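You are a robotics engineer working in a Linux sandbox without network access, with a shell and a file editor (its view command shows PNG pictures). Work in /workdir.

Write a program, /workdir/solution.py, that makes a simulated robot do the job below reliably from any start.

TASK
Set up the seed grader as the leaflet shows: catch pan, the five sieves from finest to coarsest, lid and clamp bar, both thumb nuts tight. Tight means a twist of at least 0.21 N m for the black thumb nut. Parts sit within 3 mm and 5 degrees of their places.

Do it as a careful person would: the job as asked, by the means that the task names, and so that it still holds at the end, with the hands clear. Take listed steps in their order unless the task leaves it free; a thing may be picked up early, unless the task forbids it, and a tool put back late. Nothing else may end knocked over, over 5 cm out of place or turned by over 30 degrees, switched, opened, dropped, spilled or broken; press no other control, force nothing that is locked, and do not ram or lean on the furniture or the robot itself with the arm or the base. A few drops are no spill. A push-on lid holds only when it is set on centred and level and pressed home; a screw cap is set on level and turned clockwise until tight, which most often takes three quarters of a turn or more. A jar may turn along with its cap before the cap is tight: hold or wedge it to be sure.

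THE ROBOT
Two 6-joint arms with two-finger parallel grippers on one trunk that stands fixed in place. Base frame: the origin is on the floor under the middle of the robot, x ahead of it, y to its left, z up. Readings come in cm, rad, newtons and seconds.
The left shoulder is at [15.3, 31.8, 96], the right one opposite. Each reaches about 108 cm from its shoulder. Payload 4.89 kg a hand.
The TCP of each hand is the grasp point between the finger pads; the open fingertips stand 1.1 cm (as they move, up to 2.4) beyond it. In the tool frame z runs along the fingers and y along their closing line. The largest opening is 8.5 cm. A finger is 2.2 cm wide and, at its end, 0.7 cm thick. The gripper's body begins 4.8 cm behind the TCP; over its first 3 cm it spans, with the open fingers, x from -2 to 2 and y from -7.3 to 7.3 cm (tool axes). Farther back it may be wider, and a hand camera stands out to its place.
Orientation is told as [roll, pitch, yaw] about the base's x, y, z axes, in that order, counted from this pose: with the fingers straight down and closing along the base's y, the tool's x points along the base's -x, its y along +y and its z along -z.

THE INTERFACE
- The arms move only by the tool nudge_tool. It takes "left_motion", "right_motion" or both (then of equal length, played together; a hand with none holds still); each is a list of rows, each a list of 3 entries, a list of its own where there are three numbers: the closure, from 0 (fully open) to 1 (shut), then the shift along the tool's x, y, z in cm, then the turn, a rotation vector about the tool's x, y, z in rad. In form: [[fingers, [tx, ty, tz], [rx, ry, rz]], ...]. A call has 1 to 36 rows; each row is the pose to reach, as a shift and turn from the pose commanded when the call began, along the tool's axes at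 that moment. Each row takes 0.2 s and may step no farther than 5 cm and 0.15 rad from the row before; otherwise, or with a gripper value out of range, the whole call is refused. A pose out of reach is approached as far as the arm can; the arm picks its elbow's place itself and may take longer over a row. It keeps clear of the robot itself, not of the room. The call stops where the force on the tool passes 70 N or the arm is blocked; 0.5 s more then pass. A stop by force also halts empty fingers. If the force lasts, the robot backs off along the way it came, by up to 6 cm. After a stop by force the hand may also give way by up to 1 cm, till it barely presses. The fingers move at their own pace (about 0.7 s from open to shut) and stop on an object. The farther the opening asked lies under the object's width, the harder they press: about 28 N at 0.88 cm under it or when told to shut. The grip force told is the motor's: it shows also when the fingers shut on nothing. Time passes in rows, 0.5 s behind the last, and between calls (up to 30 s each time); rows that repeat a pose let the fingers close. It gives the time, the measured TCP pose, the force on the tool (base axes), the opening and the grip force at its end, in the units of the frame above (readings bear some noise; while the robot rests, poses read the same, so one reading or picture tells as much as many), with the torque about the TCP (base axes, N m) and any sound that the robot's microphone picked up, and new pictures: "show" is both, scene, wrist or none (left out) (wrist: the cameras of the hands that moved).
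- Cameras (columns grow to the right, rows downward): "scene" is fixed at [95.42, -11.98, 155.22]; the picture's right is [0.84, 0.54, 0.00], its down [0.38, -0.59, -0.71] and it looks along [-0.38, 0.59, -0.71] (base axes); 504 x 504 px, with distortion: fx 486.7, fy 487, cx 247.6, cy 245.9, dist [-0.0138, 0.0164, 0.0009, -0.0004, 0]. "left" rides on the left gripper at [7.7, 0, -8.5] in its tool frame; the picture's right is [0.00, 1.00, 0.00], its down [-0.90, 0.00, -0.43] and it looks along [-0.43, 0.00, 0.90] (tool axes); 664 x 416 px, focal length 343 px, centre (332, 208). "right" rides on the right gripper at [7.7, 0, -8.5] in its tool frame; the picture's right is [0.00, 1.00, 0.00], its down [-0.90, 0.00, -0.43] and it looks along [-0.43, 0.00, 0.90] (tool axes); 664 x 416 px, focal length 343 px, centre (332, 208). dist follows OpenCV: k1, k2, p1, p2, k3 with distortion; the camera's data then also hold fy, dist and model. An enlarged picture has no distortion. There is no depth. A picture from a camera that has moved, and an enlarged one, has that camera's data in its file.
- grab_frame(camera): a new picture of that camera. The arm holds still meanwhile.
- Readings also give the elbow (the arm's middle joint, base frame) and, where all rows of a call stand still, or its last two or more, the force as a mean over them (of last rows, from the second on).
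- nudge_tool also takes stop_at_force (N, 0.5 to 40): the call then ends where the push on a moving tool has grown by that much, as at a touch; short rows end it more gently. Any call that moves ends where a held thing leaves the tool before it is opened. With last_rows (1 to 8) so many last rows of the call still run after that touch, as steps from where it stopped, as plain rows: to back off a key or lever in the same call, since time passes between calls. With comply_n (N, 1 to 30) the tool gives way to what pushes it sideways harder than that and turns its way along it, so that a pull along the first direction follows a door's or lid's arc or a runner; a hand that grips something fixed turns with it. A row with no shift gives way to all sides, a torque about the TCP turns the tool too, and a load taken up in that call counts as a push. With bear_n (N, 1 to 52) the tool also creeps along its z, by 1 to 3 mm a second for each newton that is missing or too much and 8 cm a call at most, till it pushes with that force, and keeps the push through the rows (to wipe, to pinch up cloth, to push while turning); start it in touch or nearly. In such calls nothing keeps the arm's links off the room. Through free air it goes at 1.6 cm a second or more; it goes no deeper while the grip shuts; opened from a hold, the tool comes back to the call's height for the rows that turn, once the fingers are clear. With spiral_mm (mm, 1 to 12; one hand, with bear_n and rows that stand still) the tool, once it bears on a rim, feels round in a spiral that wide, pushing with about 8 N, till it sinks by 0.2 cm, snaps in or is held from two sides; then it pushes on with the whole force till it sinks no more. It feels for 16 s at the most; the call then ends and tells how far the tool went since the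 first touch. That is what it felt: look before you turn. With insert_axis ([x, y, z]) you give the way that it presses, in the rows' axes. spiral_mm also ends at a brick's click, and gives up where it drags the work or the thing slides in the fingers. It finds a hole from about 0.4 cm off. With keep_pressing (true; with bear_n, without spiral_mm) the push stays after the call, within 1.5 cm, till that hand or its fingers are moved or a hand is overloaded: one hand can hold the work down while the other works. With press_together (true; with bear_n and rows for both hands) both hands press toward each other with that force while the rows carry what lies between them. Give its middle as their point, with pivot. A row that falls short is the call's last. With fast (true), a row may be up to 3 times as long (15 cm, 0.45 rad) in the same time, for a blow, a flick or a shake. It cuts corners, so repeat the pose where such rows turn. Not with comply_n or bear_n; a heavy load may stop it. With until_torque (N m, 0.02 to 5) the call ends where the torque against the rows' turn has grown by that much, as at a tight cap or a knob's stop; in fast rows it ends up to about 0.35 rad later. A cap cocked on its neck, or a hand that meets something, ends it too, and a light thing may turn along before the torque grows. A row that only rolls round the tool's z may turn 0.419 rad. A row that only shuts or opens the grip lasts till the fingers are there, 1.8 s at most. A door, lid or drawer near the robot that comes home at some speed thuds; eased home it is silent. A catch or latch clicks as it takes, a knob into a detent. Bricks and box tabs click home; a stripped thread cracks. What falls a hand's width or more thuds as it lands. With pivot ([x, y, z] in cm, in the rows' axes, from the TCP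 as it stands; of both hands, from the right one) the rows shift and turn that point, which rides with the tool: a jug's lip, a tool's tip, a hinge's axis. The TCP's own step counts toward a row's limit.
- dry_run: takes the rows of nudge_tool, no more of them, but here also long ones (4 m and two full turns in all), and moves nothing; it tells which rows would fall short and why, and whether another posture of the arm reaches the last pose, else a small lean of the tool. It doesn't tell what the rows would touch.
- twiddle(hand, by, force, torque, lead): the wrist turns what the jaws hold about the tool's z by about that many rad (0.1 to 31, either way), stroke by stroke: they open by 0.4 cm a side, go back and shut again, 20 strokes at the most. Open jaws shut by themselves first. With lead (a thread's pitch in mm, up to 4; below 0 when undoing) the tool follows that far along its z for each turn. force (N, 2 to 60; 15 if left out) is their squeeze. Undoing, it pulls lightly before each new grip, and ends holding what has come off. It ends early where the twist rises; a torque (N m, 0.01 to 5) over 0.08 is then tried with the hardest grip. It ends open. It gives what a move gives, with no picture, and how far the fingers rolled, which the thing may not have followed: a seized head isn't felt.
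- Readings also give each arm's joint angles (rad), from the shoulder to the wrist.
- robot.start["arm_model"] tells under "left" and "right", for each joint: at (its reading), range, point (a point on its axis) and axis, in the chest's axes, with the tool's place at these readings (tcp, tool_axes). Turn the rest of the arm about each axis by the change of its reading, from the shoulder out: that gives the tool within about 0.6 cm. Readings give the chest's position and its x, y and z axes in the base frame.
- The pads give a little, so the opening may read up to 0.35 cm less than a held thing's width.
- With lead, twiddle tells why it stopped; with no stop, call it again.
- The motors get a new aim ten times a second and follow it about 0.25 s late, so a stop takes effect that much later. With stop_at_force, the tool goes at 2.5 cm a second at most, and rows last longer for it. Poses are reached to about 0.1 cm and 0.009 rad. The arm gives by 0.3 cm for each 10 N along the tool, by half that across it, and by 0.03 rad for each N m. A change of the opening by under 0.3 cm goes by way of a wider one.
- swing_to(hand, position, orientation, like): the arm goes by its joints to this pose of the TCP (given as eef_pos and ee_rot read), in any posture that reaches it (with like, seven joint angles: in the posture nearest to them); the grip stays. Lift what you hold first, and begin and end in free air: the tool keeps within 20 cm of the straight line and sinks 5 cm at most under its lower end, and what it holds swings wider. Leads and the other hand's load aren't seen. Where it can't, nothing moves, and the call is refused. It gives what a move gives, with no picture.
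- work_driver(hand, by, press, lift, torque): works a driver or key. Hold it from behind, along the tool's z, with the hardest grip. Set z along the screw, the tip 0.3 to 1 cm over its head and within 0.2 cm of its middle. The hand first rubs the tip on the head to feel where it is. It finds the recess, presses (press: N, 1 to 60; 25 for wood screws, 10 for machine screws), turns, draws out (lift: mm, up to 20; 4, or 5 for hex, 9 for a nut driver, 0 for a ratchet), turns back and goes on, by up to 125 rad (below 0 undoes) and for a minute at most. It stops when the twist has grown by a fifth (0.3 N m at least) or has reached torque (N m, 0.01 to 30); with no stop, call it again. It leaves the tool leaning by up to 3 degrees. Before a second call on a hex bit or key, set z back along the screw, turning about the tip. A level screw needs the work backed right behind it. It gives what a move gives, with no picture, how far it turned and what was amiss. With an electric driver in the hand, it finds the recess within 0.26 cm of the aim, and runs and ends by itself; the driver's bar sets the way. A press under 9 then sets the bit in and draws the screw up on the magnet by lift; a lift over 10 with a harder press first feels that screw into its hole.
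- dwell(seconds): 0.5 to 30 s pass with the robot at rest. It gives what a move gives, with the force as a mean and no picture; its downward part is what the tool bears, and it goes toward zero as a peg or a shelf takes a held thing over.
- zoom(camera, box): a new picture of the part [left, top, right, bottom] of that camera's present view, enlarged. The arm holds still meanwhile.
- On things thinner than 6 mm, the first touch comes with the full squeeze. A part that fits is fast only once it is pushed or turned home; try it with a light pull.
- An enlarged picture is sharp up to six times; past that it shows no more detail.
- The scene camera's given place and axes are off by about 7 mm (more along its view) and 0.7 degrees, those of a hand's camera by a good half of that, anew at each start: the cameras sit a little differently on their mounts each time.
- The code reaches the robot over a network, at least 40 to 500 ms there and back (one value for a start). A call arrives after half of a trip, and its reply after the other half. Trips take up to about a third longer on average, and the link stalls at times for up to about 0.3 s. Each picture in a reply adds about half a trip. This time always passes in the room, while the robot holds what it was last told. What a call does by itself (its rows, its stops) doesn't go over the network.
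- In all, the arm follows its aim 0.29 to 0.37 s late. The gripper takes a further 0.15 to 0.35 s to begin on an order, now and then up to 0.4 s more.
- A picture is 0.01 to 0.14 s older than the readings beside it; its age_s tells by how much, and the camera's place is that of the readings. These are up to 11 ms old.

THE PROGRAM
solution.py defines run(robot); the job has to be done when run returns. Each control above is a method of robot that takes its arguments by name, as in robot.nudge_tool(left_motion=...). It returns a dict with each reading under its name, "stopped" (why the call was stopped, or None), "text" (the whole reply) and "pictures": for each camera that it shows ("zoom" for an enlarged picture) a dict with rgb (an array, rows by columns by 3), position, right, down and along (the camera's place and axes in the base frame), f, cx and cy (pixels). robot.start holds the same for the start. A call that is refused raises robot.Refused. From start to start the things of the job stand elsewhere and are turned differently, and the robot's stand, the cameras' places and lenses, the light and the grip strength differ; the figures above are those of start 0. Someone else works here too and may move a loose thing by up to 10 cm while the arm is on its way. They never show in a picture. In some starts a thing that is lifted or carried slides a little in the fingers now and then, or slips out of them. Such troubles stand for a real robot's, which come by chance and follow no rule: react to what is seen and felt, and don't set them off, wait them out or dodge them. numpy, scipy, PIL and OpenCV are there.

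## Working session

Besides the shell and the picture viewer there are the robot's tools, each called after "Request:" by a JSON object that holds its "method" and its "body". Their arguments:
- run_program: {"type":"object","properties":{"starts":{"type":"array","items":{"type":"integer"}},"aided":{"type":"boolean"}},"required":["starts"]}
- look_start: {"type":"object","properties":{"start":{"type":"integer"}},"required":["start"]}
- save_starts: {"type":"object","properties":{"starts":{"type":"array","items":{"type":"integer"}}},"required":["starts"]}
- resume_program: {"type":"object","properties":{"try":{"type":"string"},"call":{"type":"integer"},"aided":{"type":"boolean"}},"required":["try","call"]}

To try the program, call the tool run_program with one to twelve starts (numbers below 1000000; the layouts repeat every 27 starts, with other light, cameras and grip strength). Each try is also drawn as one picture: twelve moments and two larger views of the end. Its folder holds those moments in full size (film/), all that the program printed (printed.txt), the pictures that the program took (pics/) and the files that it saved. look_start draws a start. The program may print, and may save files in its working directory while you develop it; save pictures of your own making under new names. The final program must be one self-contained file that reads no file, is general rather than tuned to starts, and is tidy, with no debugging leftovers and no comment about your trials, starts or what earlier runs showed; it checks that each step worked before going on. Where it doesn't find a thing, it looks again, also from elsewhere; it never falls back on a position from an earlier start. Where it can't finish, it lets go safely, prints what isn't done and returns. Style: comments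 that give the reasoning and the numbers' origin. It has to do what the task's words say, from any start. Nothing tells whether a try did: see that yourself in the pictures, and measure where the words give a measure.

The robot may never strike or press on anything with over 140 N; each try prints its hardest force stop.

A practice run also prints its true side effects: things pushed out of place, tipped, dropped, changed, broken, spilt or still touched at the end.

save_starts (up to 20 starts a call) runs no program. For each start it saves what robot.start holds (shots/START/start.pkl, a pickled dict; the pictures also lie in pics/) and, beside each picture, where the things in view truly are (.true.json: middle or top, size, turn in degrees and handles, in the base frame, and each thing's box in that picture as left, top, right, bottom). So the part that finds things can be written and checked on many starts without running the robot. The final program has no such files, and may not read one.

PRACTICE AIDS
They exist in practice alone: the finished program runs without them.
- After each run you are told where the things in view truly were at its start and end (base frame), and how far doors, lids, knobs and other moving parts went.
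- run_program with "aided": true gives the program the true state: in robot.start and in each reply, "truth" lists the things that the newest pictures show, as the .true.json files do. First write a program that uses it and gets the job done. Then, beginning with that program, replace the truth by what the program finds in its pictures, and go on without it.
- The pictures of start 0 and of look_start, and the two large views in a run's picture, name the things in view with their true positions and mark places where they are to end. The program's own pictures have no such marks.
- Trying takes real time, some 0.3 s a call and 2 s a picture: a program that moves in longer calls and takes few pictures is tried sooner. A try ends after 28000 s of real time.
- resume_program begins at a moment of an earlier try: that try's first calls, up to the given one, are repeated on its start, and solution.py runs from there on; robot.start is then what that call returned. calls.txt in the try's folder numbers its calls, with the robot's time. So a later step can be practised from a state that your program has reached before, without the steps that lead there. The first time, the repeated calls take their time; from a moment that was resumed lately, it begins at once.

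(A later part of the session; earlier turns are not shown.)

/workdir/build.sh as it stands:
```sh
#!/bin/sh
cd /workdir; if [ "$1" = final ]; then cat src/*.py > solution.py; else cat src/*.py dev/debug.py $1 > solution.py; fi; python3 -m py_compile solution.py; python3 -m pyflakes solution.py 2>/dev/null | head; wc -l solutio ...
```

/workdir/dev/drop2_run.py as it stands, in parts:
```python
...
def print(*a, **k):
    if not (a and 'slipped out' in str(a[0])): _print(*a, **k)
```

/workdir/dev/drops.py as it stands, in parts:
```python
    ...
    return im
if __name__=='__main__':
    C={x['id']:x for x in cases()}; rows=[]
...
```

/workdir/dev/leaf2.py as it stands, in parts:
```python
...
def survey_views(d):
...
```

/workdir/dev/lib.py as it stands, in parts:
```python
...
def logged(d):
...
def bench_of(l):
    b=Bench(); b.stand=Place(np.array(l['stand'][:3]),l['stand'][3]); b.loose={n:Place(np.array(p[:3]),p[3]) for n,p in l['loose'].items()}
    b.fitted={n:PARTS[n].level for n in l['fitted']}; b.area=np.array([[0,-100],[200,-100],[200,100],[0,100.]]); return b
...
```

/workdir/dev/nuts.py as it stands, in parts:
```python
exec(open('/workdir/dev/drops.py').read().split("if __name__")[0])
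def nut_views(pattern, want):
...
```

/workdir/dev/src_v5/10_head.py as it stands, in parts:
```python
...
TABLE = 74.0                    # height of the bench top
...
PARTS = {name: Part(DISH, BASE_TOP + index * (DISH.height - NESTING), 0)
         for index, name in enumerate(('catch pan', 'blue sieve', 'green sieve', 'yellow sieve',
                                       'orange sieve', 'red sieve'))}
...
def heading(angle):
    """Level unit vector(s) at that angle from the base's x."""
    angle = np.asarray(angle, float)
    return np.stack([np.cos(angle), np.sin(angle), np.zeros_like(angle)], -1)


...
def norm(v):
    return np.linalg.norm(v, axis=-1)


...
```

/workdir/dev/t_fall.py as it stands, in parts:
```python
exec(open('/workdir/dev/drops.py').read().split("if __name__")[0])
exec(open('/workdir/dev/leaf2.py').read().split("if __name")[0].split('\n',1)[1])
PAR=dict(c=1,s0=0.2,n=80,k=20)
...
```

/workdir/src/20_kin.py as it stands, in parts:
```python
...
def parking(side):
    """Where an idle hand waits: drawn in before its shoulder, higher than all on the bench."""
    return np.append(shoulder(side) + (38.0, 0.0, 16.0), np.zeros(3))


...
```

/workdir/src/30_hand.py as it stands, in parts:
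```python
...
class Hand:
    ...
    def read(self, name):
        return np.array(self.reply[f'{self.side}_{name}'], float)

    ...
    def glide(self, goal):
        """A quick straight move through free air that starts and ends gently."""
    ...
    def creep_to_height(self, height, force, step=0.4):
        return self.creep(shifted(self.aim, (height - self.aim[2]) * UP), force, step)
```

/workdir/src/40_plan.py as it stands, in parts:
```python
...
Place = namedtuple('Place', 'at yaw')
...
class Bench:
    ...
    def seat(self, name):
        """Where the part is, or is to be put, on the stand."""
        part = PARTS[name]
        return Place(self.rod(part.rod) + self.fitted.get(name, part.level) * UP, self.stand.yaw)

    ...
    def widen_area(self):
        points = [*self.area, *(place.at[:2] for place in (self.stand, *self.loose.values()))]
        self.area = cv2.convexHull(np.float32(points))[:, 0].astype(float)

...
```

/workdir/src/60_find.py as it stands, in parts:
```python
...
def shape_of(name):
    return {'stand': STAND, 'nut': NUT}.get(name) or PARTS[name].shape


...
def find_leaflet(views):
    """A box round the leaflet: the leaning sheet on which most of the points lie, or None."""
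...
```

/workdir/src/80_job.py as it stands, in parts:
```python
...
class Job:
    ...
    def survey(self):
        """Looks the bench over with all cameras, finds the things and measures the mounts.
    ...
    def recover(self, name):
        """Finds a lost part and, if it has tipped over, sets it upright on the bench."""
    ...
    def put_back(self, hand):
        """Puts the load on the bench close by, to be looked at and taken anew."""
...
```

```bash
cd /workdir && cat > dev/right_run.py <<'E'
def _work(j):
    r = j.robot; r.start['pictures'] = r.grab_frame(camera='scene')['pictures']; b = j.bench
    for s, h in j.hands.items(): h.creep_to_height(112, 7); h.glide(parking(s))
    j.survey(); T = {}
    for v in _V:
        for t in v['truth']: T[t['name'], tuple(np.round(t['centre']))] = t
    b.loose = {}
    for t in T.values():
        n = 'lid' if 'lid' in t['name'] else t['name']
        if 'thumb nut' in n: n = 'second nut' if 'first nut' in b.loose else 'first nut'
        if n not in PARTS or t['centre'][2] < 70: continue
        at = np.array([*t['centre'][:2], t['foot_top_z'][1] - shape_of(n).height])
        if norm(at - b.seat(n).at) < 0.5: b.fitted[n] = PARTS[n].level; continue
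        b.loose[n] = Place(at, np.radians(t['yaw']))
        if t['tilt'] > 3 or at[2] > 74.5: j.lost[n] = at; _S.append('%s=%d' % (n[:3], t['tilt']))
        else: at[2] = TABLE
    b.area = np.array([b.stand.at[:2] + (x * heading(np.pi / 4) + y * heading(3 * np.pi / 4))[:2] for x, y in ((-22, -33), (10, -33), (10, 28), (-22, 28))])
    for n in sorted(j.lost, key=lambda n: -j.lost[n][2]):
        _S.append(n[:3]); old = b.loose[n]
        for _ in range(3):
            try:
                for h in j.hands.values():
                    if h.load: j.put_back(h)
                j.recover(n); break
            except Trouble as e:
                print(e); b.loose.setdefault(n, old)
                if isinstance(e, Missing): break
    j.steps_left = lambda: []
Job.work = _work
E
./build.sh dev/right_run.py; for s in 0 12 22; do tail -1 runs/029_start$s/calls.txt; done
```

```text
2228 solution.py
279 639.2 s grab_frame
253 608.8 s grab_frame
315 685.7 s grab_frame
```

Request:
{"method": "resume_program", "body": {"try": "029_start0", "call": 279, "aided": true}}

```text
start 0: the program ran to its end; ended at 695 s after 18 calls; force stops 0; side effects: none; picture: runs/036_start0/film.png
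truly, at the start (base frame, cm): seed grader stand middle [65.4, 62.9, 86.6], turned -145.0 degrees; catch pan middle [56.3, 75.7, 75.6], turned -14.0 degrees; blue sieve middle [77.0, 53.6, 75.6], turned 32.0 degrees; green sieve middle [38.5, 72.6, 75.6], turned -146.0 degrees; yellow sieve middle [92.1, 42.4, 75.6], turned -59.0 degrees; orange sieve middle [47.4, 49.7, 75.6], turned 135.0 degrees; red sieve middle [66.6, 40.7, 75.6], turned 147.0 degrees; white sieve lid middle [54.0, 93.7, 75.2], turned 83.0 degrees; clamp bar middle [52.3, 56.7, 74.6], turned -52.0 degrees; black thumb nut middle [71.7, 32.1, 74.9], turned -8.0 degrees; black thumb nut middle [54.9, 31.5, 74.9], turned -15.0 degrees; grey cage middle [24.0, 85.6, 76.1], turned -45.0 degrees
truly, at the end (base frame, cm): seed grader stand middle [65.4, 62.9, 86.6], turned -145.0 degrees; catch pan middle [65.4, 62.9, 80.0], turned -15.0 degrees; blue sieve middle [55.7, 69.8, 75.6], turned -67.0 degrees; green sieve middle [65.3, 63.0, 82.6], turned -146.0 degrees; yellow sieve middle [75.3, 57.5, 75.6], turned -102.0 degrees; orange sieve middle [55.1, 87.1, 75.6], turned -136.0 degrees; red sieve middle [65.3, 63.0, 85.2], turned 146.0 degrees; white sieve lid middle [73.3, 47.0, 75.2], turned 153.0 degrees; clamp bar middle [69.3, 51.7, 77.4], turned -17.0 degrees; black thumb nut middle [73.9, 68.7, 75.8], turned 27.0 degrees; black thumb nut middle [63.3, 75.8, 74.9], turned -98.0 degrees
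Not done: the catch pan is not in place.
Not done: the blue sieve is not in place.
Not done: the green sieve is not in place.
Not done: the yellow sieve is not in place.
Not done: the orange sieve is not in place.
Not done: the red sieve is not in place.
Not done: the lid is not in place.
Not done: the clamp bar is not in place.
Not done: the first nut is not in place.
Not done: the second nut is not in place.
Not done: the first nut is not tight.
Not done: the second nut is not tight.
ne 1765, in survey
    raise Trouble('the stand is nowhere to be seen within reach')
<run_path>.Trouble: the stand is nowhere to be seen within reach

! | fitted 0 cpu 13 MB 250
```

Request:
{"method": "resume_program", "body": {"try": "029_start12", "call": 253, "aided": true}}

```text
start 12: the program ran to its end; ended at 668 s after 18 calls; force stops 0; side effects: none; picture: runs/037_start12/film.png
truly, at the start (base frame, cm): seed grader stand middle [67.9, 59.7, 86.6], turned 113.0 degrees; catch pan middle [47.1, 65.8, 75.6], turned -14.0 degrees; blue sieve middle [67.0, 38.0, 75.6], turned 75.0 degrees; green sieve middle [37.1, 78.8, 75.6], turned -130.0 degrees; yellow sieve middle [79.0, 44.7, 75.6], turned 109.0 degrees; orange sieve middle [46.5, 86.5, 75.6], turned 27.0 degrees; red sieve middle [75.6, 27.8, 75.6], turned 179.0 degrees; white sieve lid middle [29.7, 69.9, 75.2], turned -109.0 degrees; clamp bar middle [51.2, 47.9, 74.6], turned 95.0 degrees; black thumb nut middle [89.5, 55.7, 74.9], turned -161.0 degrees; black thumb nut middle [58.5, 32.9, 74.9], turned 171.0 degrees; orange nozzle middle [15.8, 91.0, 76.8], turned -45.0 degrees; grey cage middle [24.0, 85.6, 76.1], turned -45.0 degrees; grey cage middle [28.6, 90.2, 76.1],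 turned -45.0 degrees; orange nozzle middle [12.7, 94.0, 76.8], turned -45.0 degrees; orange nozzle middle [9.7, 97.1, 76.8], turned -45.0 degrees
truly, at the end (base frame, cm): 
Not done: the catch pan is not in place.
Not done: the blue sieve is not in place.
Not done: the green sieve is not in place.
Not done: the yellow sieve is not in place.
Not done: the orange sieve is not in place.
Not done: the red sieve is not in place.
Not done: the lid is not in place.
Not done: the clamp bar is not in place.
Not done: the first nut is not in place.
Not done: the second nut is not in place.
Not done: the first nut is not tight.
Not done: the second nut is not tight.
ne 1765, in survey
    raise Trouble('the stand is nowhere to be seen within reach')
<run_path>.Trouble: the stand is nowhere to be seen within reach

! | fitted 0 cpu 14 MB 251
```

```bash
cd /workdir && cat > /tmp/a.py <<'E'
exec(open('/workdir/dev/drops.py').read().split("if __name__")[0])
exec(open('/workdir/dev/leaf2.py').read().split("if __name")[0].split('\n',1)[1])
S=[]
for s in (0,12,22):
    d=f'/workdir/runs/029_start{s}'; L=logged(d); T={}
    for l in L:
        for t in l['truth']:
            if 'thumb nut' not in t['name']: T[t['name']]=t
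    N={tuple(np.round(t['centre'])):t for l in L[-4:] for t in l['truth'] if 'thumb nut' in t['name']}
    l0=[l for l in L if l['loose']][0]; b=bench_of(l0); b.area=[]; b.widen_area()
    S.append(dict(pose=L[-1]['poses']['left'][:3],mounts={l['cam']:l['mount'] for l in L},stand=L[-1]['stand'],T=[*T.values(),*N.values()],tall=[np.array(a).tolist() for a in find_leaflet(survey_views(d)[1])],area=b.area.tolist()))
s=open('dev/right_run.py').read()
i=s.index('    j.survey()'); k=s.index('    b.loose = {}')
s='SEED = %r\n'%S+s[:i]+"""    S = min(SEED, key=lambda S: norm(np.array(S['pose']) - r.start['left_eef_pos'])); T = dict(enumerate(S['T'])); j.sides = ['left']
    j.eyes.mounts = {k: np.array(m) for k, m in S['mounts'].items()}; b.stand = Place(np.array(S['stand'][:3]), S['stand'][3]); b.tall = [tuple(map(np.array, S['tall']))]
"""+s[k:]
i=s.index('    b.area = np'); k=s.index('    for n in sorted'); s=s[:i]+"    b.area = np.array(S['area'])\n"+s[k:]
open('dev/right_run2.py','w').write(s)
E
python3 /tmp/a.py; ./build.sh dev/right_run2.py
```

```text
2228 solution.py
```

Request:
{"method": "resume_program", "body": {"try": "029_start0", "call": 279, "aided": true}}

```text
start 0: the program ran to its end; ended at 1188 s after 160 calls; force stops 0; side effects: none; picture: runs/038_start0/film.png
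truly, at the start (base frame, cm): seed grader stand middle [65.4, 62.9, 86.6], turned -145.0 degrees; catch pan middle [56.3, 75.7, 75.6], turned -14.0 degrees; blue sieve middle [77.0, 53.6, 75.6], turned 32.0 degrees; green sieve middle [38.5, 72.6, 75.6], turned -146.0 degrees; yellow sieve middle [92.1, 42.4, 75.6], turned -59.0 degrees; orange sieve middle [47.4, 49.7, 75.6], turned 135.0 degrees; red sieve middle [66.6, 40.7, 75.6], turned 147.0 degrees; white sieve lid middle [54.0, 93.7, 75.2], turned 83.0 degrees; clamp bar middle [52.3, 56.7, 74.6], turned -52.0 degrees; black thumb nut middle [71.7, 32.1, 74.9], turned -8.0 degrees; black thumb nut middle [54.9, 31.5, 74.9], turned -15.0 degrees; grey cage middle [24.0, 85.6, 76.1], turned -45.0 degrees
truly, at the end (base frame, cm): seed grader stand middle [65.4, 62.9, 86.6], turned -145.0 degrees; catch pan middle [65.3, 62.9, 80.0], turned -15.0 degrees; blue sieve middle [55.7, 69.8, 75.6], turned -67.0 degrees; green sieve middle [56.5, 49.5, 75.6], turned -139.0 degrees; yellow sieve middle [75.3, 57.5, 75.6], turned -102.0 degrees; orange sieve middle [55.1, 87.1, 75.6], turned -136.0 degrees; red sieve middle [49.3, 56.5, 75.6], turned 145.0 degrees; white sieve lid middle [73.3, 47.0, 75.2], turned 153.0 degrees; clamp bar middle [67.4, 34.5, 74.6], turned 1.0 degrees; black thumb nut middle [73.9, 68.7, 75.8], turned 27.0 degrees; black thumb nut middle [63.3, 75.8, 74.9], turned -98.0 degrees
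no hand can get at the fallen first nut
no hand can get at the fallen first nut
no hand can get at the fallen first nut
The grader is set up and both nuts are tight.
blu=180 gre=0 red=0 cla=164 fir=133 red <1/0> <4/0> gre <5/0> slid0.33 <2/0> cla <18/164> slid0.13 <0/180> fir . . <137/134> ! . . <141/134> ! . . <139/134> ! blu <1/180> | fitted 1 cpu 134 MB 256
```

Request:
{"method": "resume_program", "body": {"try": "029_start12", "call": 253, "aided": true}}

```text
start 12: the program ran to its end; ended at 1154 s after 180 calls; force stops 0; side effects: none; picture: runs/039_start12/film.png
truly, at the start (base frame, cm): seed grader stand middle [67.9, 59.7, 86.6], turned 113.0 degrees; catch pan middle [47.1, 65.8, 75.6], turned -14.0 degrees; blue sieve middle [67.0, 38.0, 75.6], turned 75.0 degrees; green sieve middle [37.1, 78.8, 75.6], turned -130.0 degrees; yellow sieve middle [79.0, 44.7, 75.6], turned 109.0 degrees; orange sieve middle [46.5, 86.5, 75.6], turned 27.0 degrees; red sieve middle [75.6, 27.8, 75.6], turned 179.0 degrees; white sieve lid middle [29.7, 69.9, 75.2], turned -109.0 degrees; clamp bar middle [51.2, 47.9, 74.6], turned 95.0 degrees; black thumb nut middle [89.5, 55.7, 74.9], turned -161.0 degrees; black thumb nut middle [58.5, 32.9, 74.9], turned 171.0 degrees; orange nozzle middle [15.8, 91.0, 76.8], turned -45.0 degrees; grey cage middle [24.0, 85.6, 76.1], turned -45.0 degrees; grey cage middle [28.6, 90.2, 76.1], turned -45.0 degrees; orange nozzle middle [12.7, 94.0, 76.8], turned -45.0 degrees; orange nozzle middle [9.7, 97.1, 76.8], turned -45.0 degrees
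truly, at the end (base frame, cm): 
The grader is set up and both nuts are tight.
cat=46 blu=0 gre=0 yel=180 ora=0 lid=168 cla=4 cla <3/None> ora <1/None> <1/None> gre <3/None> <1/None> cat <1/None> blu <5/None> slid0.27 <1/None> lid <166/None> <1/None> yel <180/None> <0/None> | fitted 0 cpu 73 MB 269
```

```bash
cd /workdir && ls && ls src dev && cat build.sh && wc -l src/*
```

```text
__pycache__
build.sh
dev
pics
runs
shots
solution.py
src
start0
dev:
a.txt
b.txt
base0.py
col.pkl
common.py
data.py
data_run.py
debug.py
det.pkl
drop2_run.py
drop_run.py
drops.py
ed.py
errs.py
extra.py
feas.py
feas2.py
leaf.pkl
leaf2.py
leaf3.py
lib.py
m0.png
m1.png
m2.png
mech.py
mech_run.py
mech_run2.py
mech_run3.py
mock.py
mont.py
mounts.pkl
nuts.py
one.py
rep_run.py
right_run.py
right_run2.py
show.sh
src_v1
src_v2
src_v3
src_v4
src_v5
stub.py
t.png
t.py
t2.png
t_cal.py
t_col.py
t_col2.py
t_det.py
t_det2.py
t_det3.py
t_dim.py
t_fall.py
t_h.py
t_h2.py
t_id.py
t_int.py
t_leaf.py
t_leaf2.py
t_plan.py
t_plan2.py
t_show.py
t_up.py
tf.sh
tight_run.py
tile.py

src:
10_head.py
20_kin.py
30_hand.py
40_plan.py
50_see.py
60_find.py
65_fallen.py
70_eyes.py
80_job.py
#!/bin/sh
cd /workdir; if [ "$1" = final ]; then cat src/*.py > solution.py; else cat src/*.py dev/debug.py $1 > solution.py; fi; python3 -m py_compile solution.py; python3 -m pyflakes solution.py 2>/dev/null | head; wc -l solution.py
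    98 src/10_head.py
   270 src/20_kin.py
   167 src/30_hand.py
   318 src/40_plan.py
   258 src/50_see.py
   193 src/60_find.py
   124 src/65_fallen.py
   188 src/70_eyes.py
   482 src/80_job.py
  2098 total
```

```bash
cd /workdir && cat src/10_head.py src/20_kin.py src/30_hand.py
```

```text
"""Sets up the seed grader: catch pan, five sieves, lid, clamp bar and two thumb nuts.

Lengths are in cm, angles in rad, forces in N.  A pose is [x, y, z, roll, pitch, yaw] of the
TCP, as the robot reads it.  Pitch leans the hand about the fingers' closing line, so the pads
stay upright and a part can be held level by a leaning hand.  That matters, because the stand
is often too far away for a hand that points straight down.
"""
from collections import namedtuple
from contextlib import suppress
from functools import lru_cache
from itertools import combinations, islice

import cv2
import numpy as np
from scipy.optimize import least_squares
from scipy.sparse.csgraph import dijkstra
from scipy.spatial.transform import Rotation

# ------------------------------------------------------------------------------------------
# The grader's sizes, measured in enlarged pictures and by touch
# ------------------------------------------------------------------------------------------
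TABLE = 74.0                    # height of the bench top
BASE_HALF = (8.5, 5.75)         # the stand's base, along and across the line of its rods
BASE_TOP = TABLE + 4.4
ROD_OFFSET = 6.2                # from the stand's middle; the bar's holes match
ROD_RADIUS = 0.6
ROD_TOP = TABLE + 25.2
THREAD_RADIUS, THREAD_LENGTH = 0.4, 2.5
THREAD_START = ROD_TOP - 0.65   # a nut slides down this far before its thread takes
NUT_HOME = TABLE + 23.75        # and is tight here, on the bar
BAR_HALF = (7.8, 1.3)
LEAFLET_WIDTH, LEAFLET_HEIGHT, LEAFLET_LEAN = 42.0, 26.5, 0.52
NESTING = 0.6                   # a sieve's foot goes this deep into the dish below

# radius: half the outline; width: where it is gripped; low: the pads stay this far above the
# part's underside, clear of the bench, of the rim it nests in, or of the lid's plate.
Shape = namedtuple('Shape', 'radius height width low')
DISH = Shape(3.9, 3.2, 7.8, 0.95)
LID = Shape(3.9, 2.4, 2.7, 1.1)
BAR = Shape(7.9, 1.2, 2.6, 0.2)
NUT = Shape(1.6, 1.9, 3.2, 0.5)
STAND = Shape(10.3, 5.0, 11.5, 0.0)

# In the leaflet's order; the meshes are 0.5, 1, 2, 3 and 5 mm.  level: the height of the seated
# part's underside; rod: which rod it goes on, 0 for the middle.
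Part = namedtuple('Part', 'shape level rod')
PARTS = {name: Part(DISH, BASE_TOP + index * (DISH.height - NESTING), 0)
         for index, name in enumerate(('catch pan', 'blue sieve', 'green sieve', 'yellow sieve',
                                       'orange sieve', 'red sieve'))}
PARTS.update({'lid': Part(LID, TABLE + 20.0, 0), 'clamp bar': Part(BAR, TABLE + 22.6, 0),
              'first nut': Part(NUT, THREAD_START, 1), 'second nut': Part(NUT, THREAD_START, -1)})
NUTS = [name for name, part in PARTS.items() if part.shape is NUT]

HOVER = 1.2                     # a part is brought in this high, in case it slides in the fingers
LOOK_LIFT = 6.5                 # a part is looked at from this far above its holding pose

UP = np.array([0.0, 0.0, 1.0])


class Trouble(Exception):
    """A step did not work out; the message says what was seen or felt."""


def heading(angle):
    """Level unit vector(s) at that angle from the base's x."""
    angle = np.asarray(angle, float)
    return np.stack([np.cos(angle), np.sin(angle), np.zeros_like(angle)], -1)


def bearing(vector):
    return np.arctan2(vector[1], vector[0])


def wrap(angle, period=2 * np.pi):
    return (angle + period / 2) % period - period / 2


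def norm(v):
    return np.linalg.norm(v, axis=-1)


def unit(v):
    return v / np.maximum(norm(v), 1e-9)[..., None]


def dot(a, b):
    return (a * b).sum(-1)


def turned(vector):
    return Rotation.from_rotvec(vector).as_matrix()


def grid(*axes):
    """All combinations of the given values, one to a row."""
    return np.stack(np.meshgrid(*axes, indexing='ij'), -1).reshape(-1, len(axes)).astype(float)


# ------------------------------------------------------------------------------------------
# The robot's shape and reach
# ------------------------------------------------------------------------------------------
# Link lengths as robot.start["arm_model"] gives them.
SIDES = {'left': 1.0, 'right': -1.0}
UPPER_ARM, FOREARM, WRIST_ASIDE, WRIST_LINK, WRIST_TO_TCP = 42.5, 39.2, 13.4, 10.0, 24.2
ROLL_LIMIT = 2.93               # the last joint stops at 3.05
SPARE_REACH = 0.35              # keeps the elbow bent by 0.18 rad, off its singular posture
FULL_GAP = 8.5
FINGERS_DOWN = np.diag([-1.0, 1.0, -1.0])


def shoulder(side):
    return np.array([6.0, 42.0 * SIDES[side], 96.0])


def parking(side):
    """Where an idle hand waits: drawn in before its shoulder, higher than all on the bench."""
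    return np.append(shoulder(side) + (38.0, 0.0, 16.0), np.zeros(3))


def tool_axes(poses):
    """The tool's x, y and z as columns."""
    return Rotation.from_euler('xyz', np.asarray(poses)[..., 3:]).as_matrix() @ FINGERS_DOWN


def shifted(poses, by):
    by = np.asarray(by, float)
    return np.asarray(poses, float) + np.concatenate([by, np.zeros_like(by)], -1)


Posture = namedtuple('Posture', 'spare roll yaw joints')


def posture(side, poses):
    """Inverse kinematics with the elbow up and the wrist outward, as the arms stand at first.

    Gives the reach to spare, the last joint's angle, the yaw counted on the way that this
    joint can go, and the corners of the arm from the elbow to the tool's flange.
    """
    poses = np.atleast_2d(poses)
    sign, origin, axes = SIDES[side], shoulder(side), tool_axes(poses)
    tool_x, tool_z = axes[:, :, 0], axes[:, :, 2]
    wrist = poses[:, :3] - WRIST_TO_TCP * tool_z - origin
    pan = (np.arctan2(wrist[:, 1], wrist[:, 0])
           + sign * np.arcsin(np.minimum(WRIST_ASIDE / norm(wrist[:, :2]), 1.0)))
    ahead, aside = heading(pan), heading(pan + np.pi / 2)
    link = unit(np.cross(tool_z, aside))
    bend = wrist - WRIST_LINK * link
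    out, up = dot(bend, ahead), bend[:, 2]
    span = np.hypot(out, up)
    rise = np.arctan2(up, out) + np.arccos(np.clip(
        (UPPER_ARM ** 2 + span ** 2 - FOREARM ** 2) / (2 * UPPER_ARM * span), -1, 1))
    elbow = UPPER_ARM * (np.cos(rise)[:, None] * ahead + np.sin(rise)[:, None] * UP)
    roll = np.arctan2(dot(np.cross(link, tool_x), tool_z), -dot(link, tool_x))
    # The joint housings stand out 2 cm beyond the points where their axes cross.
    joints = np.stack([elbow, bend + sign * WRIST_ASIDE * aside,
                       bend + sign * (WRIST_ASIDE + 2) * aside, bend, bend - 2 * link,
                       wrist + link, wrist + 10 * tool_z], 1) + origin
    # Nearer than 22 cm to the shoulder's axis the hand would meet the upper arm.
    spare = np.minimum(UPPER_ARM + FOREARM - span, out - 22.0)
    return Posture(spare, roll, pan + roll + wrap(poses[:, 5] - pan - roll), joints)


def linkage_angle(gap):
    """The fingers swing on 5.75 cm links; this gives tips 1.1 to 2.4 cm beyond the TCP."""
    return np.arccos((gap / 2 - 0.57) / 5.75)


def fingertip(gap):
    return 5.75 * np.sin(linkage_angle(gap)) - 3.31


def balls(centres, radius):
    centres = np.reshape(centres, (-1, 3))
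    return np.column_stack([centres, np.full(len(centres), radius)])


@lru_cache(maxsize=None)
def gripper_balls(gap):
    """The gripper as balls (x, y, z, radius) in the tool frame, drawn from its pictures."""
    y, tip, swing = gap / 2, fingertip(gap), linkage_angle(gap) - 1.005
    crank = (3.06 + 3.18 * np.cos(swing), -8.31 + 3.18 * np.sin(swing))
    members = [((y + 0.35, tip - 0.35), (y + 0.35, tip - 3.4), 0.75, 0.35),    # pad
               ((y + 1.0, tip - 1.0), (y + 2.8, tip - 4.8), 0.4, 0.35),        # its back
               ((y + 2.55, tip - 5.05), crank, 0.8, 0.65),                     # outer link
               ((y + 0.75, tip - 4.4), (1.3, -7.7), 1.35, 0.65)]               # inner link
    parts = [balls(np.linspace((sx * x, sy * a[0], a[1]), (sx * x, sy * b[0], b[1]), 7), radius)
             for a, b, x, radius in members for sx in (-1, 1) for sy in (-1, 1)]
    parts += [balls(grid([0], [-3.6, -1.2, 1.2, 3.6], [-8.0]), 1.7),           # body
              balls(grid([0], [-1, 1], [-6.3]), 1.6),
              balls(grid([0], [0], [-10.8, -13.0]), 3.9),
              balls(grid([-4.5], [-0.9, 0.9], [-11.3, -10.1, -9.0]), 1.2),     # box on its back
              balls(grid([8.1], [-0.5, 0.5], [-9.9]), 1.9),                    # camera
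              balls([(4.5, 0, -11.7), (6.0, 0, -11.0)], 1.1)]                  # its stalk
    return np.vstack(parts)


def part_balls(shape, at, axes):
    """A part's wall and floor as balls, given the middle of its underside and its axes."""
    if shape is BAR:
        centres = grid(np.linspace(-7.3, 7.3, 15), [-0.8, 0.8], [0.6])
    else:
        rim = heading(np.arange(24) * np.pi / 12) * (shape.radius - 0.55)
        wall = [rim + z * UP for z in np.linspace(0, shape.height - 1.2, 3)]
        centres = np.vstack([*wall, 0.62 * rim[::2], 0.24 * rim[::6]]) + 0.6 * UP
    return balls(at + centres @ axes.T, 0.65)


def half_height(shape, axes):
    """How far a part with these axes reaches above and below its middle."""
    ahead, aside, up = np.moveaxis(abs(axes[..., 2, :]), -1, 0)
    if shape is BAR:
        return BAR_HALF[0] * ahead + BAR_HALF[1] * aside + shape.height / 2 * up
    return shape.radius * np.hypot(ahead, aside) + shape.height / 2 * up


def robot_balls(side, poses, tool):
    """Centres (poses x balls x 3) and radii of an arm that carries the balls `tool`."""
    poses = np.atleast_2d(poses)
    joints = posture(side, poses).joints
    # The forearm takes up 6.5 cm in radius and the wrist less; the arm model may be 0.6 cm off.
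    counts, radii = (12, 1, 5, 1, 4, 3), (7.1, 6.0, 6.0, 6.0, 5.4, 4.2)
    arm = np.concatenate([np.linspace(joints[:, i], joints[:, i + 1], count + 1, axis=1)[:, 1:]
                          for i, count in enumerate(counts)], 1)
    hand = poses[:, None, :3] + tool[:, :3] @ tool_axes(poses).transpose(0, 2, 1)
    return np.concatenate([arm, hand], 1), np.append(np.repeat(radii, counts), tool[:, 3])


class Room:
    """What an arm has to keep clear of, as upright cylinders and boxes."""

    def __init__(self):
        self.cylinders, self.boxes = [], []

    def add_cylinder(self, at, radius, top, bottom=TABLE):
        self.cylinders.append((at[0], at[1], radius, top, bottom))

    def add_box(self, centre, axes, half):
        self.boxes.append(tuple(np.asarray(a, np.float32) for a in (centre, axes, half)))

    def add_block(self, at, yaw, half, top, bottom=TABLE):
        self.add_box((at[0], at[1], (top + bottom) / 2), turned(yaw * UP),
                     (*half, (top - bottom) / 2))

    def distance(self, points):
        """From each point to the nearest obstacle; 0 within one."""
        points = np.asarray(points, np.float32)
        x, y, z = np.moveaxis(points, -1, 0).copy()
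        least = np.full(x.shape, 1e4, np.float32)
        for cx, cy, radius, top, bottom in np.array(self.cylinders, np.float32):
            beside = np.maximum(np.sqrt((x - cx) ** 2 + (y - cy) ** 2) - radius, 0)
            beyond = np.maximum(np.maximum(z - top, bottom - z), 0)
            least = np.minimum(least, beside ** 2 + beyond ** 2)
        for centre, axes, half in self.boxes:
            least = np.minimum(least, sum(
                np.maximum(abs(x * a[0] + y * a[1] + z * a[2] - centre @ a) - h, 0) ** 2
                for a, h in zip(axes.T, half)))
        return np.sqrt(least)

    def clearance(self, side, poses, tool):
        """Free room round the arm at each pose; -9 where it can't take the pose."""
        poses = np.atleast_2d(poses)
        arm = posture(side, poses)
        can = (arm.spare > SPARE_REACH) & (abs(arm.roll) < ROLL_LIMIT)
        result = np.full(len(poses), -9.0)
        if can.any():
            centres, radii = robot_balls(side, poses[can], tool)
            # The bench's height is well known, so the fingertips may come close to it.  The thick
            # links also have to pass over the rack at its end, and over other people's things.
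            over_bench = 10 * (centres[..., 2] - radii - TABLE - 6.0 * (radii > 5))
            # The other arm is parked: it lies within 14 cm of the line back from its hand.
            ahead, aside, _ = np.moveaxis(centres - parking(side)[:3] * (1, -1, 1), -1, 0)
            other_arm = np.hypot(ahead.clip(0), aside) - 14.0
            free = np.minimum(self.distance(centres), other_arm) - radii
            result[can] = np.minimum(free, over_bench).min(1)
        return result


# ------------------------------------------------------------------------------------------
# Ways through the room
# ------------------------------------------------------------------------------------------
FREE = 1.5                      # clearance of quick moves; tighter places are crept through
OPEN_AIR = 2.6                  # more than the gripper has anywhere between the rods
CRUISE = TABLE + 9.0            # lowest TCP on a way: what it holds passes over small things
POSE_WEIGHTS = np.array([1, 1, 1, 15, 15, 6.0])     # cm that a rad counts for in a way's length


def between(a, b, step, turn):
    """Poses from a (left out) to b, at most `step` and `turn` apart."""
    count = max(norm(b[:3] - a[:3]) / step, abs(b[3:] - a[3:]).sum() / turn, 1)
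    return np.linspace(a, b, int(np.ceil(count)) + 1)[1:]


def way_out(clearance, pose):
    """Corners of a way from a tight place, such as between the rods, to open air, or None.

    Straight rays are sent out, in place and turn at once, as far as they keep a given clearance
    or at least get no tighter.  If none gets out, longer ones start from the most promising ends.
    """
    here = clearance(pose)[0]
    if here >= OPEN_AIR:
        return [pose]
    random = np.random.default_rng(0)
    plain = shifted(np.zeros(6), [UP, *heading(np.arange(36) * np.pi / 18)])
    for least in (1.2, 0.8, 0.5, 0.3, 0.15):
        ways, widest = [[pose]], np.array([here])
        for length in (12, 22, 32, 35, 35, 35):
            parent = random.integers(len(ways), size=300)
            ends, widest = np.array([way[-1] for way in ways])[parent], widest[parent]
            steps = random.normal(size=ends.shape) * random.choice([0.1, 1], ends.shape)
            steps[:, 2], steps[:, 3], steps[:len(plain)] = abs(steps[:, 2]), 0, plain
            steps = 0.6 * unit(steps) / POSE_WEIGHTS
            alive, merit = np.arange(len(ends)), np.full(len(ends), -np.inf)
            while len(alive):
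                room = clearance(ends[alive] + steps[alive])
                passable = room >= np.clip(widest[alive] - 0.1, -2, least)
                alive, room = alive[passable], room[passable]
                ends[alive] += steps[alive]
                if (room >= OPEN_AIR).any():
                    best = alive[room.argmax()]
                    return ways[parent[best]] + [ends[best]]
                gone = norm((ends[alive] - pose) * POSE_WEIGHTS)
                merit[alive], widest[alive] = room + 0.15 * gone, np.maximum(widest[alive], room)
                alive = alive[gone < length]
            best = np.argsort(-merit)[:25]
            ways, widest = [ways[parent[i]] + [ends[i]] for i in best], widest[best]
    return None


def find_way(side, clearance, start, goal, toll):
    """Corners of a short free way between two poses in free air, or None.

    A lazy roadmap: the cheapest chain through some trial poses is checked, its first blocked
    leg is struck out, and so on.  `toll` gives the cost of a cm at each place.
    """
    random = np.random.default_rng(0)
    for count, spread in ((60, 7.0), (160, 14.0)):
        lifts = [shifted(end, up * UP + back * unit((shoulder(side) - end[:3]) * (1, 1, 0)))
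                 for end in (start, goal) for up in (0, 4, 9, 16, 24) for back in (0, 8, 16)
                 if up or back]
        trials = start + random.random((count, 1)) * (goal - start)
        trials += random.normal(size=(count, 6)) * spread * (1, 1, 1, 0, 0.02, 0.03)
        feet = shifted(goal, (9 + spread) * heading(np.arange(8) * np.pi / 4) - goal[2] * UP)
        trials = np.vstack([lifts, feet, trials])
        trials[:, 2] = np.maximum(trials[:, 2], CRUISE)
        nodes = np.vstack([start, goal, trials[clearance(trials) >= FREE + 0.5]])
        nodes[:, 5] = posture(side, nodes).yaw
        legs = nodes[None] - nodes[:, None]
        tolls = np.mean([toll(nodes[:, None, :3] + t * legs[..., :3]) for t in (0.2, 0.5, 0.8)], 0)
        cost = norm(legs * POSE_WEIGHTS) * tolls + 3.0
        free = set()
        for _ in range(1200):
            total, before = dijkstra(cost, indices=0, return_predecessors=True)
            if not np.isfinite(total[1]):
                break
            chain = [1]
            while chain[0]:
                chain.insert(0, before[chain[0]])
            for a, b in zip(chain, chain[1:]):
                if (a, b) not in free:
                    if clearance(between(nodes[a], nodes[b], 1.5, 0.08)).min() < FREE - 0.1:
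                        cost[a, b] = cost[b, a] = np.inf
                        break
                    free.add((a, b))
            else:
                return list(nodes[chain[1:]])
    return None


# ------------------------------------------------------------------------------------------
# Moving one hand
# ------------------------------------------------------------------------------------------
# A part in the fingers: its width there, and the middle of its underside and its axes in the
# tool frame.
Load = namedtuple('Load', 'name width at axes')
SQUEEZE = 1.0                   # an opening this far under a part's width gives the full grip
SPARE_GAP = 1.4                 # and one this far over it lets the fingers pass

# How a part is held: by which hand, at what pitch, and how far the TCP is ahead of and above the
# middle of its underside.  A cant leans the hand sideways too, pads and all.
Grip = namedtuple('Grip', 'side pitch offset height cant', defaults=[0.0])


class Slip(Trouble):
    def __init__(self, name, at):
        super().__init__(f'the {name} slipped out of the fingers')
        self.name, self.at = name, at


class Hand:
    """One arm.  Rows count from the commanded pose, so that pose is kept in `aim`.

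    The true pose strays from the aim while the arm moves: by 0.05 cm when it creeps, by up to
    0.5 cm when it is quick.  So every move that has to be exact ends in slow rows.
    """

    def __init__(self, robot, side):
        self.robot, self.side = robot, side
        self.reply = robot.start
        self.aim = self.pose
        self.opening = FULL_GAP
        self.load = None

    def read(self, name):
        return np.array(self.reply[f'{self.side}_{name}'], float)

    @property
    def pose(self):
        pose = np.concatenate([self.read('eef_pos'), self.read('ee_rot')])
        pose[5] = posture(self.side, pose).yaw[0]
        return pose

    @property
    def gap(self):
        return float(self.read('finger_gap'))

    def balls(self):
        """The gripper and what it holds, in the tool frame."""
        if self.load is None:
            return gripper_balls(self.opening)
        name, width, at, axes = self.load
        return np.vstack([gripper_balls(width), part_balls(PARTS[name].shape, at, axes)])

    def note_load(self, name, at, axes):
        tool = tool_axes(self.pose)
        self.load = Load(name, self.opening + SQUEEZE, (at - self.pose[:3]) @ tool, tool.T @ axes)

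    def load_at(self, pose):
        """Where the load is, and its axes, with the hand at that pose."""
        return pose[:3] + tool_axes(pose) @ self.load.at, tool_axes(pose) @ self.load.axes

    def bringing(self, at, yaw):
        """The pose that has the load level at `at`."""
        up = FINGERS_DOWN @ self.load.axes[:, 2]
        pose = np.array([0, 0, 0, 0, -np.arctan2(up[0], up[2]), yaw])
        return shifted(pose, at - self.load_at(pose)[0])

    def grip(self):
        pose = self.bringing(np.zeros(3), 0.0)
        return Grip(self.side, pose[4], pose[0], pose[2])

    def landing(self, most):
        """The grip that brings the load to the bench most nearly upright.

        The hand can lean by `most`, or till its camera or its back is 1 cm above the bench, or its
        fingertips 0.3 cm.  The load may drop the last 0.5 cm.
        """
        shape, tool = PARTS[self.load.name].shape, gripper_balls(self.load.width)
        for pitch in np.linspace(np.clip(self.grip().pitch, -most, most), 0, 60):
            pose = np.array([0, 0, 0, 0, pitch, 0])
            at, axes = self.load_at(pose)
            foot = at + shape.height / 2 * axes[:, 2] - half_height(shape, axes) * UP
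            lowest = min(tool[:, :3] @ tool_axes(pose)[2] - tool[:, 3] - 0.08 * norm(tool[:, :3]))
            if lowest > foot[2] - 0.5:
                break
        return Grip(self.side, pitch, -foot[0], -min(lowest, foot[2]))

    def play(self, poses, **options):
        """Runs the poses as rows; tells why the robot stopped early, or None."""
        # A call takes 36 rows, and a rotation vector flips at half a turn.
        calls = np.ceil(max(len(poses) / 36, abs(poses[-1][5] - self.aim[5]) / 2.8))
        for part in np.array_split(np.array(poses), calls):
            axes = tool_axes(self.aim)
            shifts = (part[:, :3] - self.aim[:3]) @ axes
            turns = Rotation.from_matrix(axes.T @ tool_axes(part)).as_rotvec()
            closure = float(np.clip(1 - self.opening / FULL_GAP, 0, 1))
            rows = [[closure, shift.tolist(), turn.tolist()] for shift, turn in zip(shifts, turns)]
            self.reply = self.robot.nudge_tool(**{f'{self.side}_motion': rows}, **options)
            why = self.reply['stopped']
            if why is None and norm((self.pose - part[-1]) * POSE_WEIGHTS) > 2:
                why = 'short of its goal'
            if why is None:
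                self.aim = part[-1].copy()
            elif "row's line" in why:
                # After a stop that was asked for, the aim is that point of the way which the
                # tool got to.  After any other it is the measured pose.
                ends = np.vstack([self.aim, part])
                way = np.linspace(ends[:-1], ends[1:], 100).reshape(-1, 6)
                self.aim = way[norm((way - self.pose) * POSE_WEIGHTS).argmin()]
            else:
                self.aim = self.pose
            if self.load and (self.gap < self.load.width - SQUEEZE / 2
                              or 'left the tool' in (why or '')):
                slip, self.load = Slip(self.load.name, self.load_at(self.pose)[0]), None
                raise slip
            if why:
                return why
        return None

    def rest(self, rows=1):
        self.play([self.aim] * rows)

    def twist(self):
        """How hard the hand turns what it holds, clockwise seen from above, in N m."""
        return self.read('wrist_torque')[2]

    def ease(self):
        """Gives way till nothing pushes; the arm yields 0.015 cm to the newton, 0.03 lengthwise."""
        if norm(self.read('force')) > 2:
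            self.rest(2)
            tool = tool_axes(self.aim)
            give = tool @ (self.read('mean force') @ tool * (0.015, 0.015, 0.03))
            self.play([shifted(self.aim, give.clip(-0.5, 0.5))])

    def fingers(self, opening):
        opening, self.opening = self.opening, min(opening, FULL_GAP)
        if opening != self.opening:
            self.rest()

    def trim(self, trust):
        """Draws the record of the commanded pose, which is never told, toward the measured one.

        The wrist may rest 0.009 rad off for good, and that would bend every long move.
        """
        self.aim = self.aim + trust * (self.pose - self.aim) * np.repeat([0.5, 0.08], 3)

    def glide(self, goal):
        """A quick straight move through free air that starts and ends gently."""
        count = len(between(self.aim, goal, 1.9, 0.085)) + 1
        eased = (1 - np.cos(np.linspace(0, np.pi, count + 1)[1:])) / 2
        why = self.play(self.aim + eased[:, None] * (goal - self.aim))
        if why:
            raise Trouble(f'the {self.side} arm was {why}')
        self.trim(0.5)

    def creep(self, goal, force, step=0.4, turn=0.06):
        """A slow straight move that ends at a push of `force`; tells whether it did."""
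        if self.play(between(self.aim, goal, step, turn), stop_at_force=force):
            return True
        self.trim(1.0)
        return False

    def creep_to_height(self, height, force, step=0.4):
        return self.creep(shifted(self.aim, (height - self.aim[2]) * UP), force, step)
```

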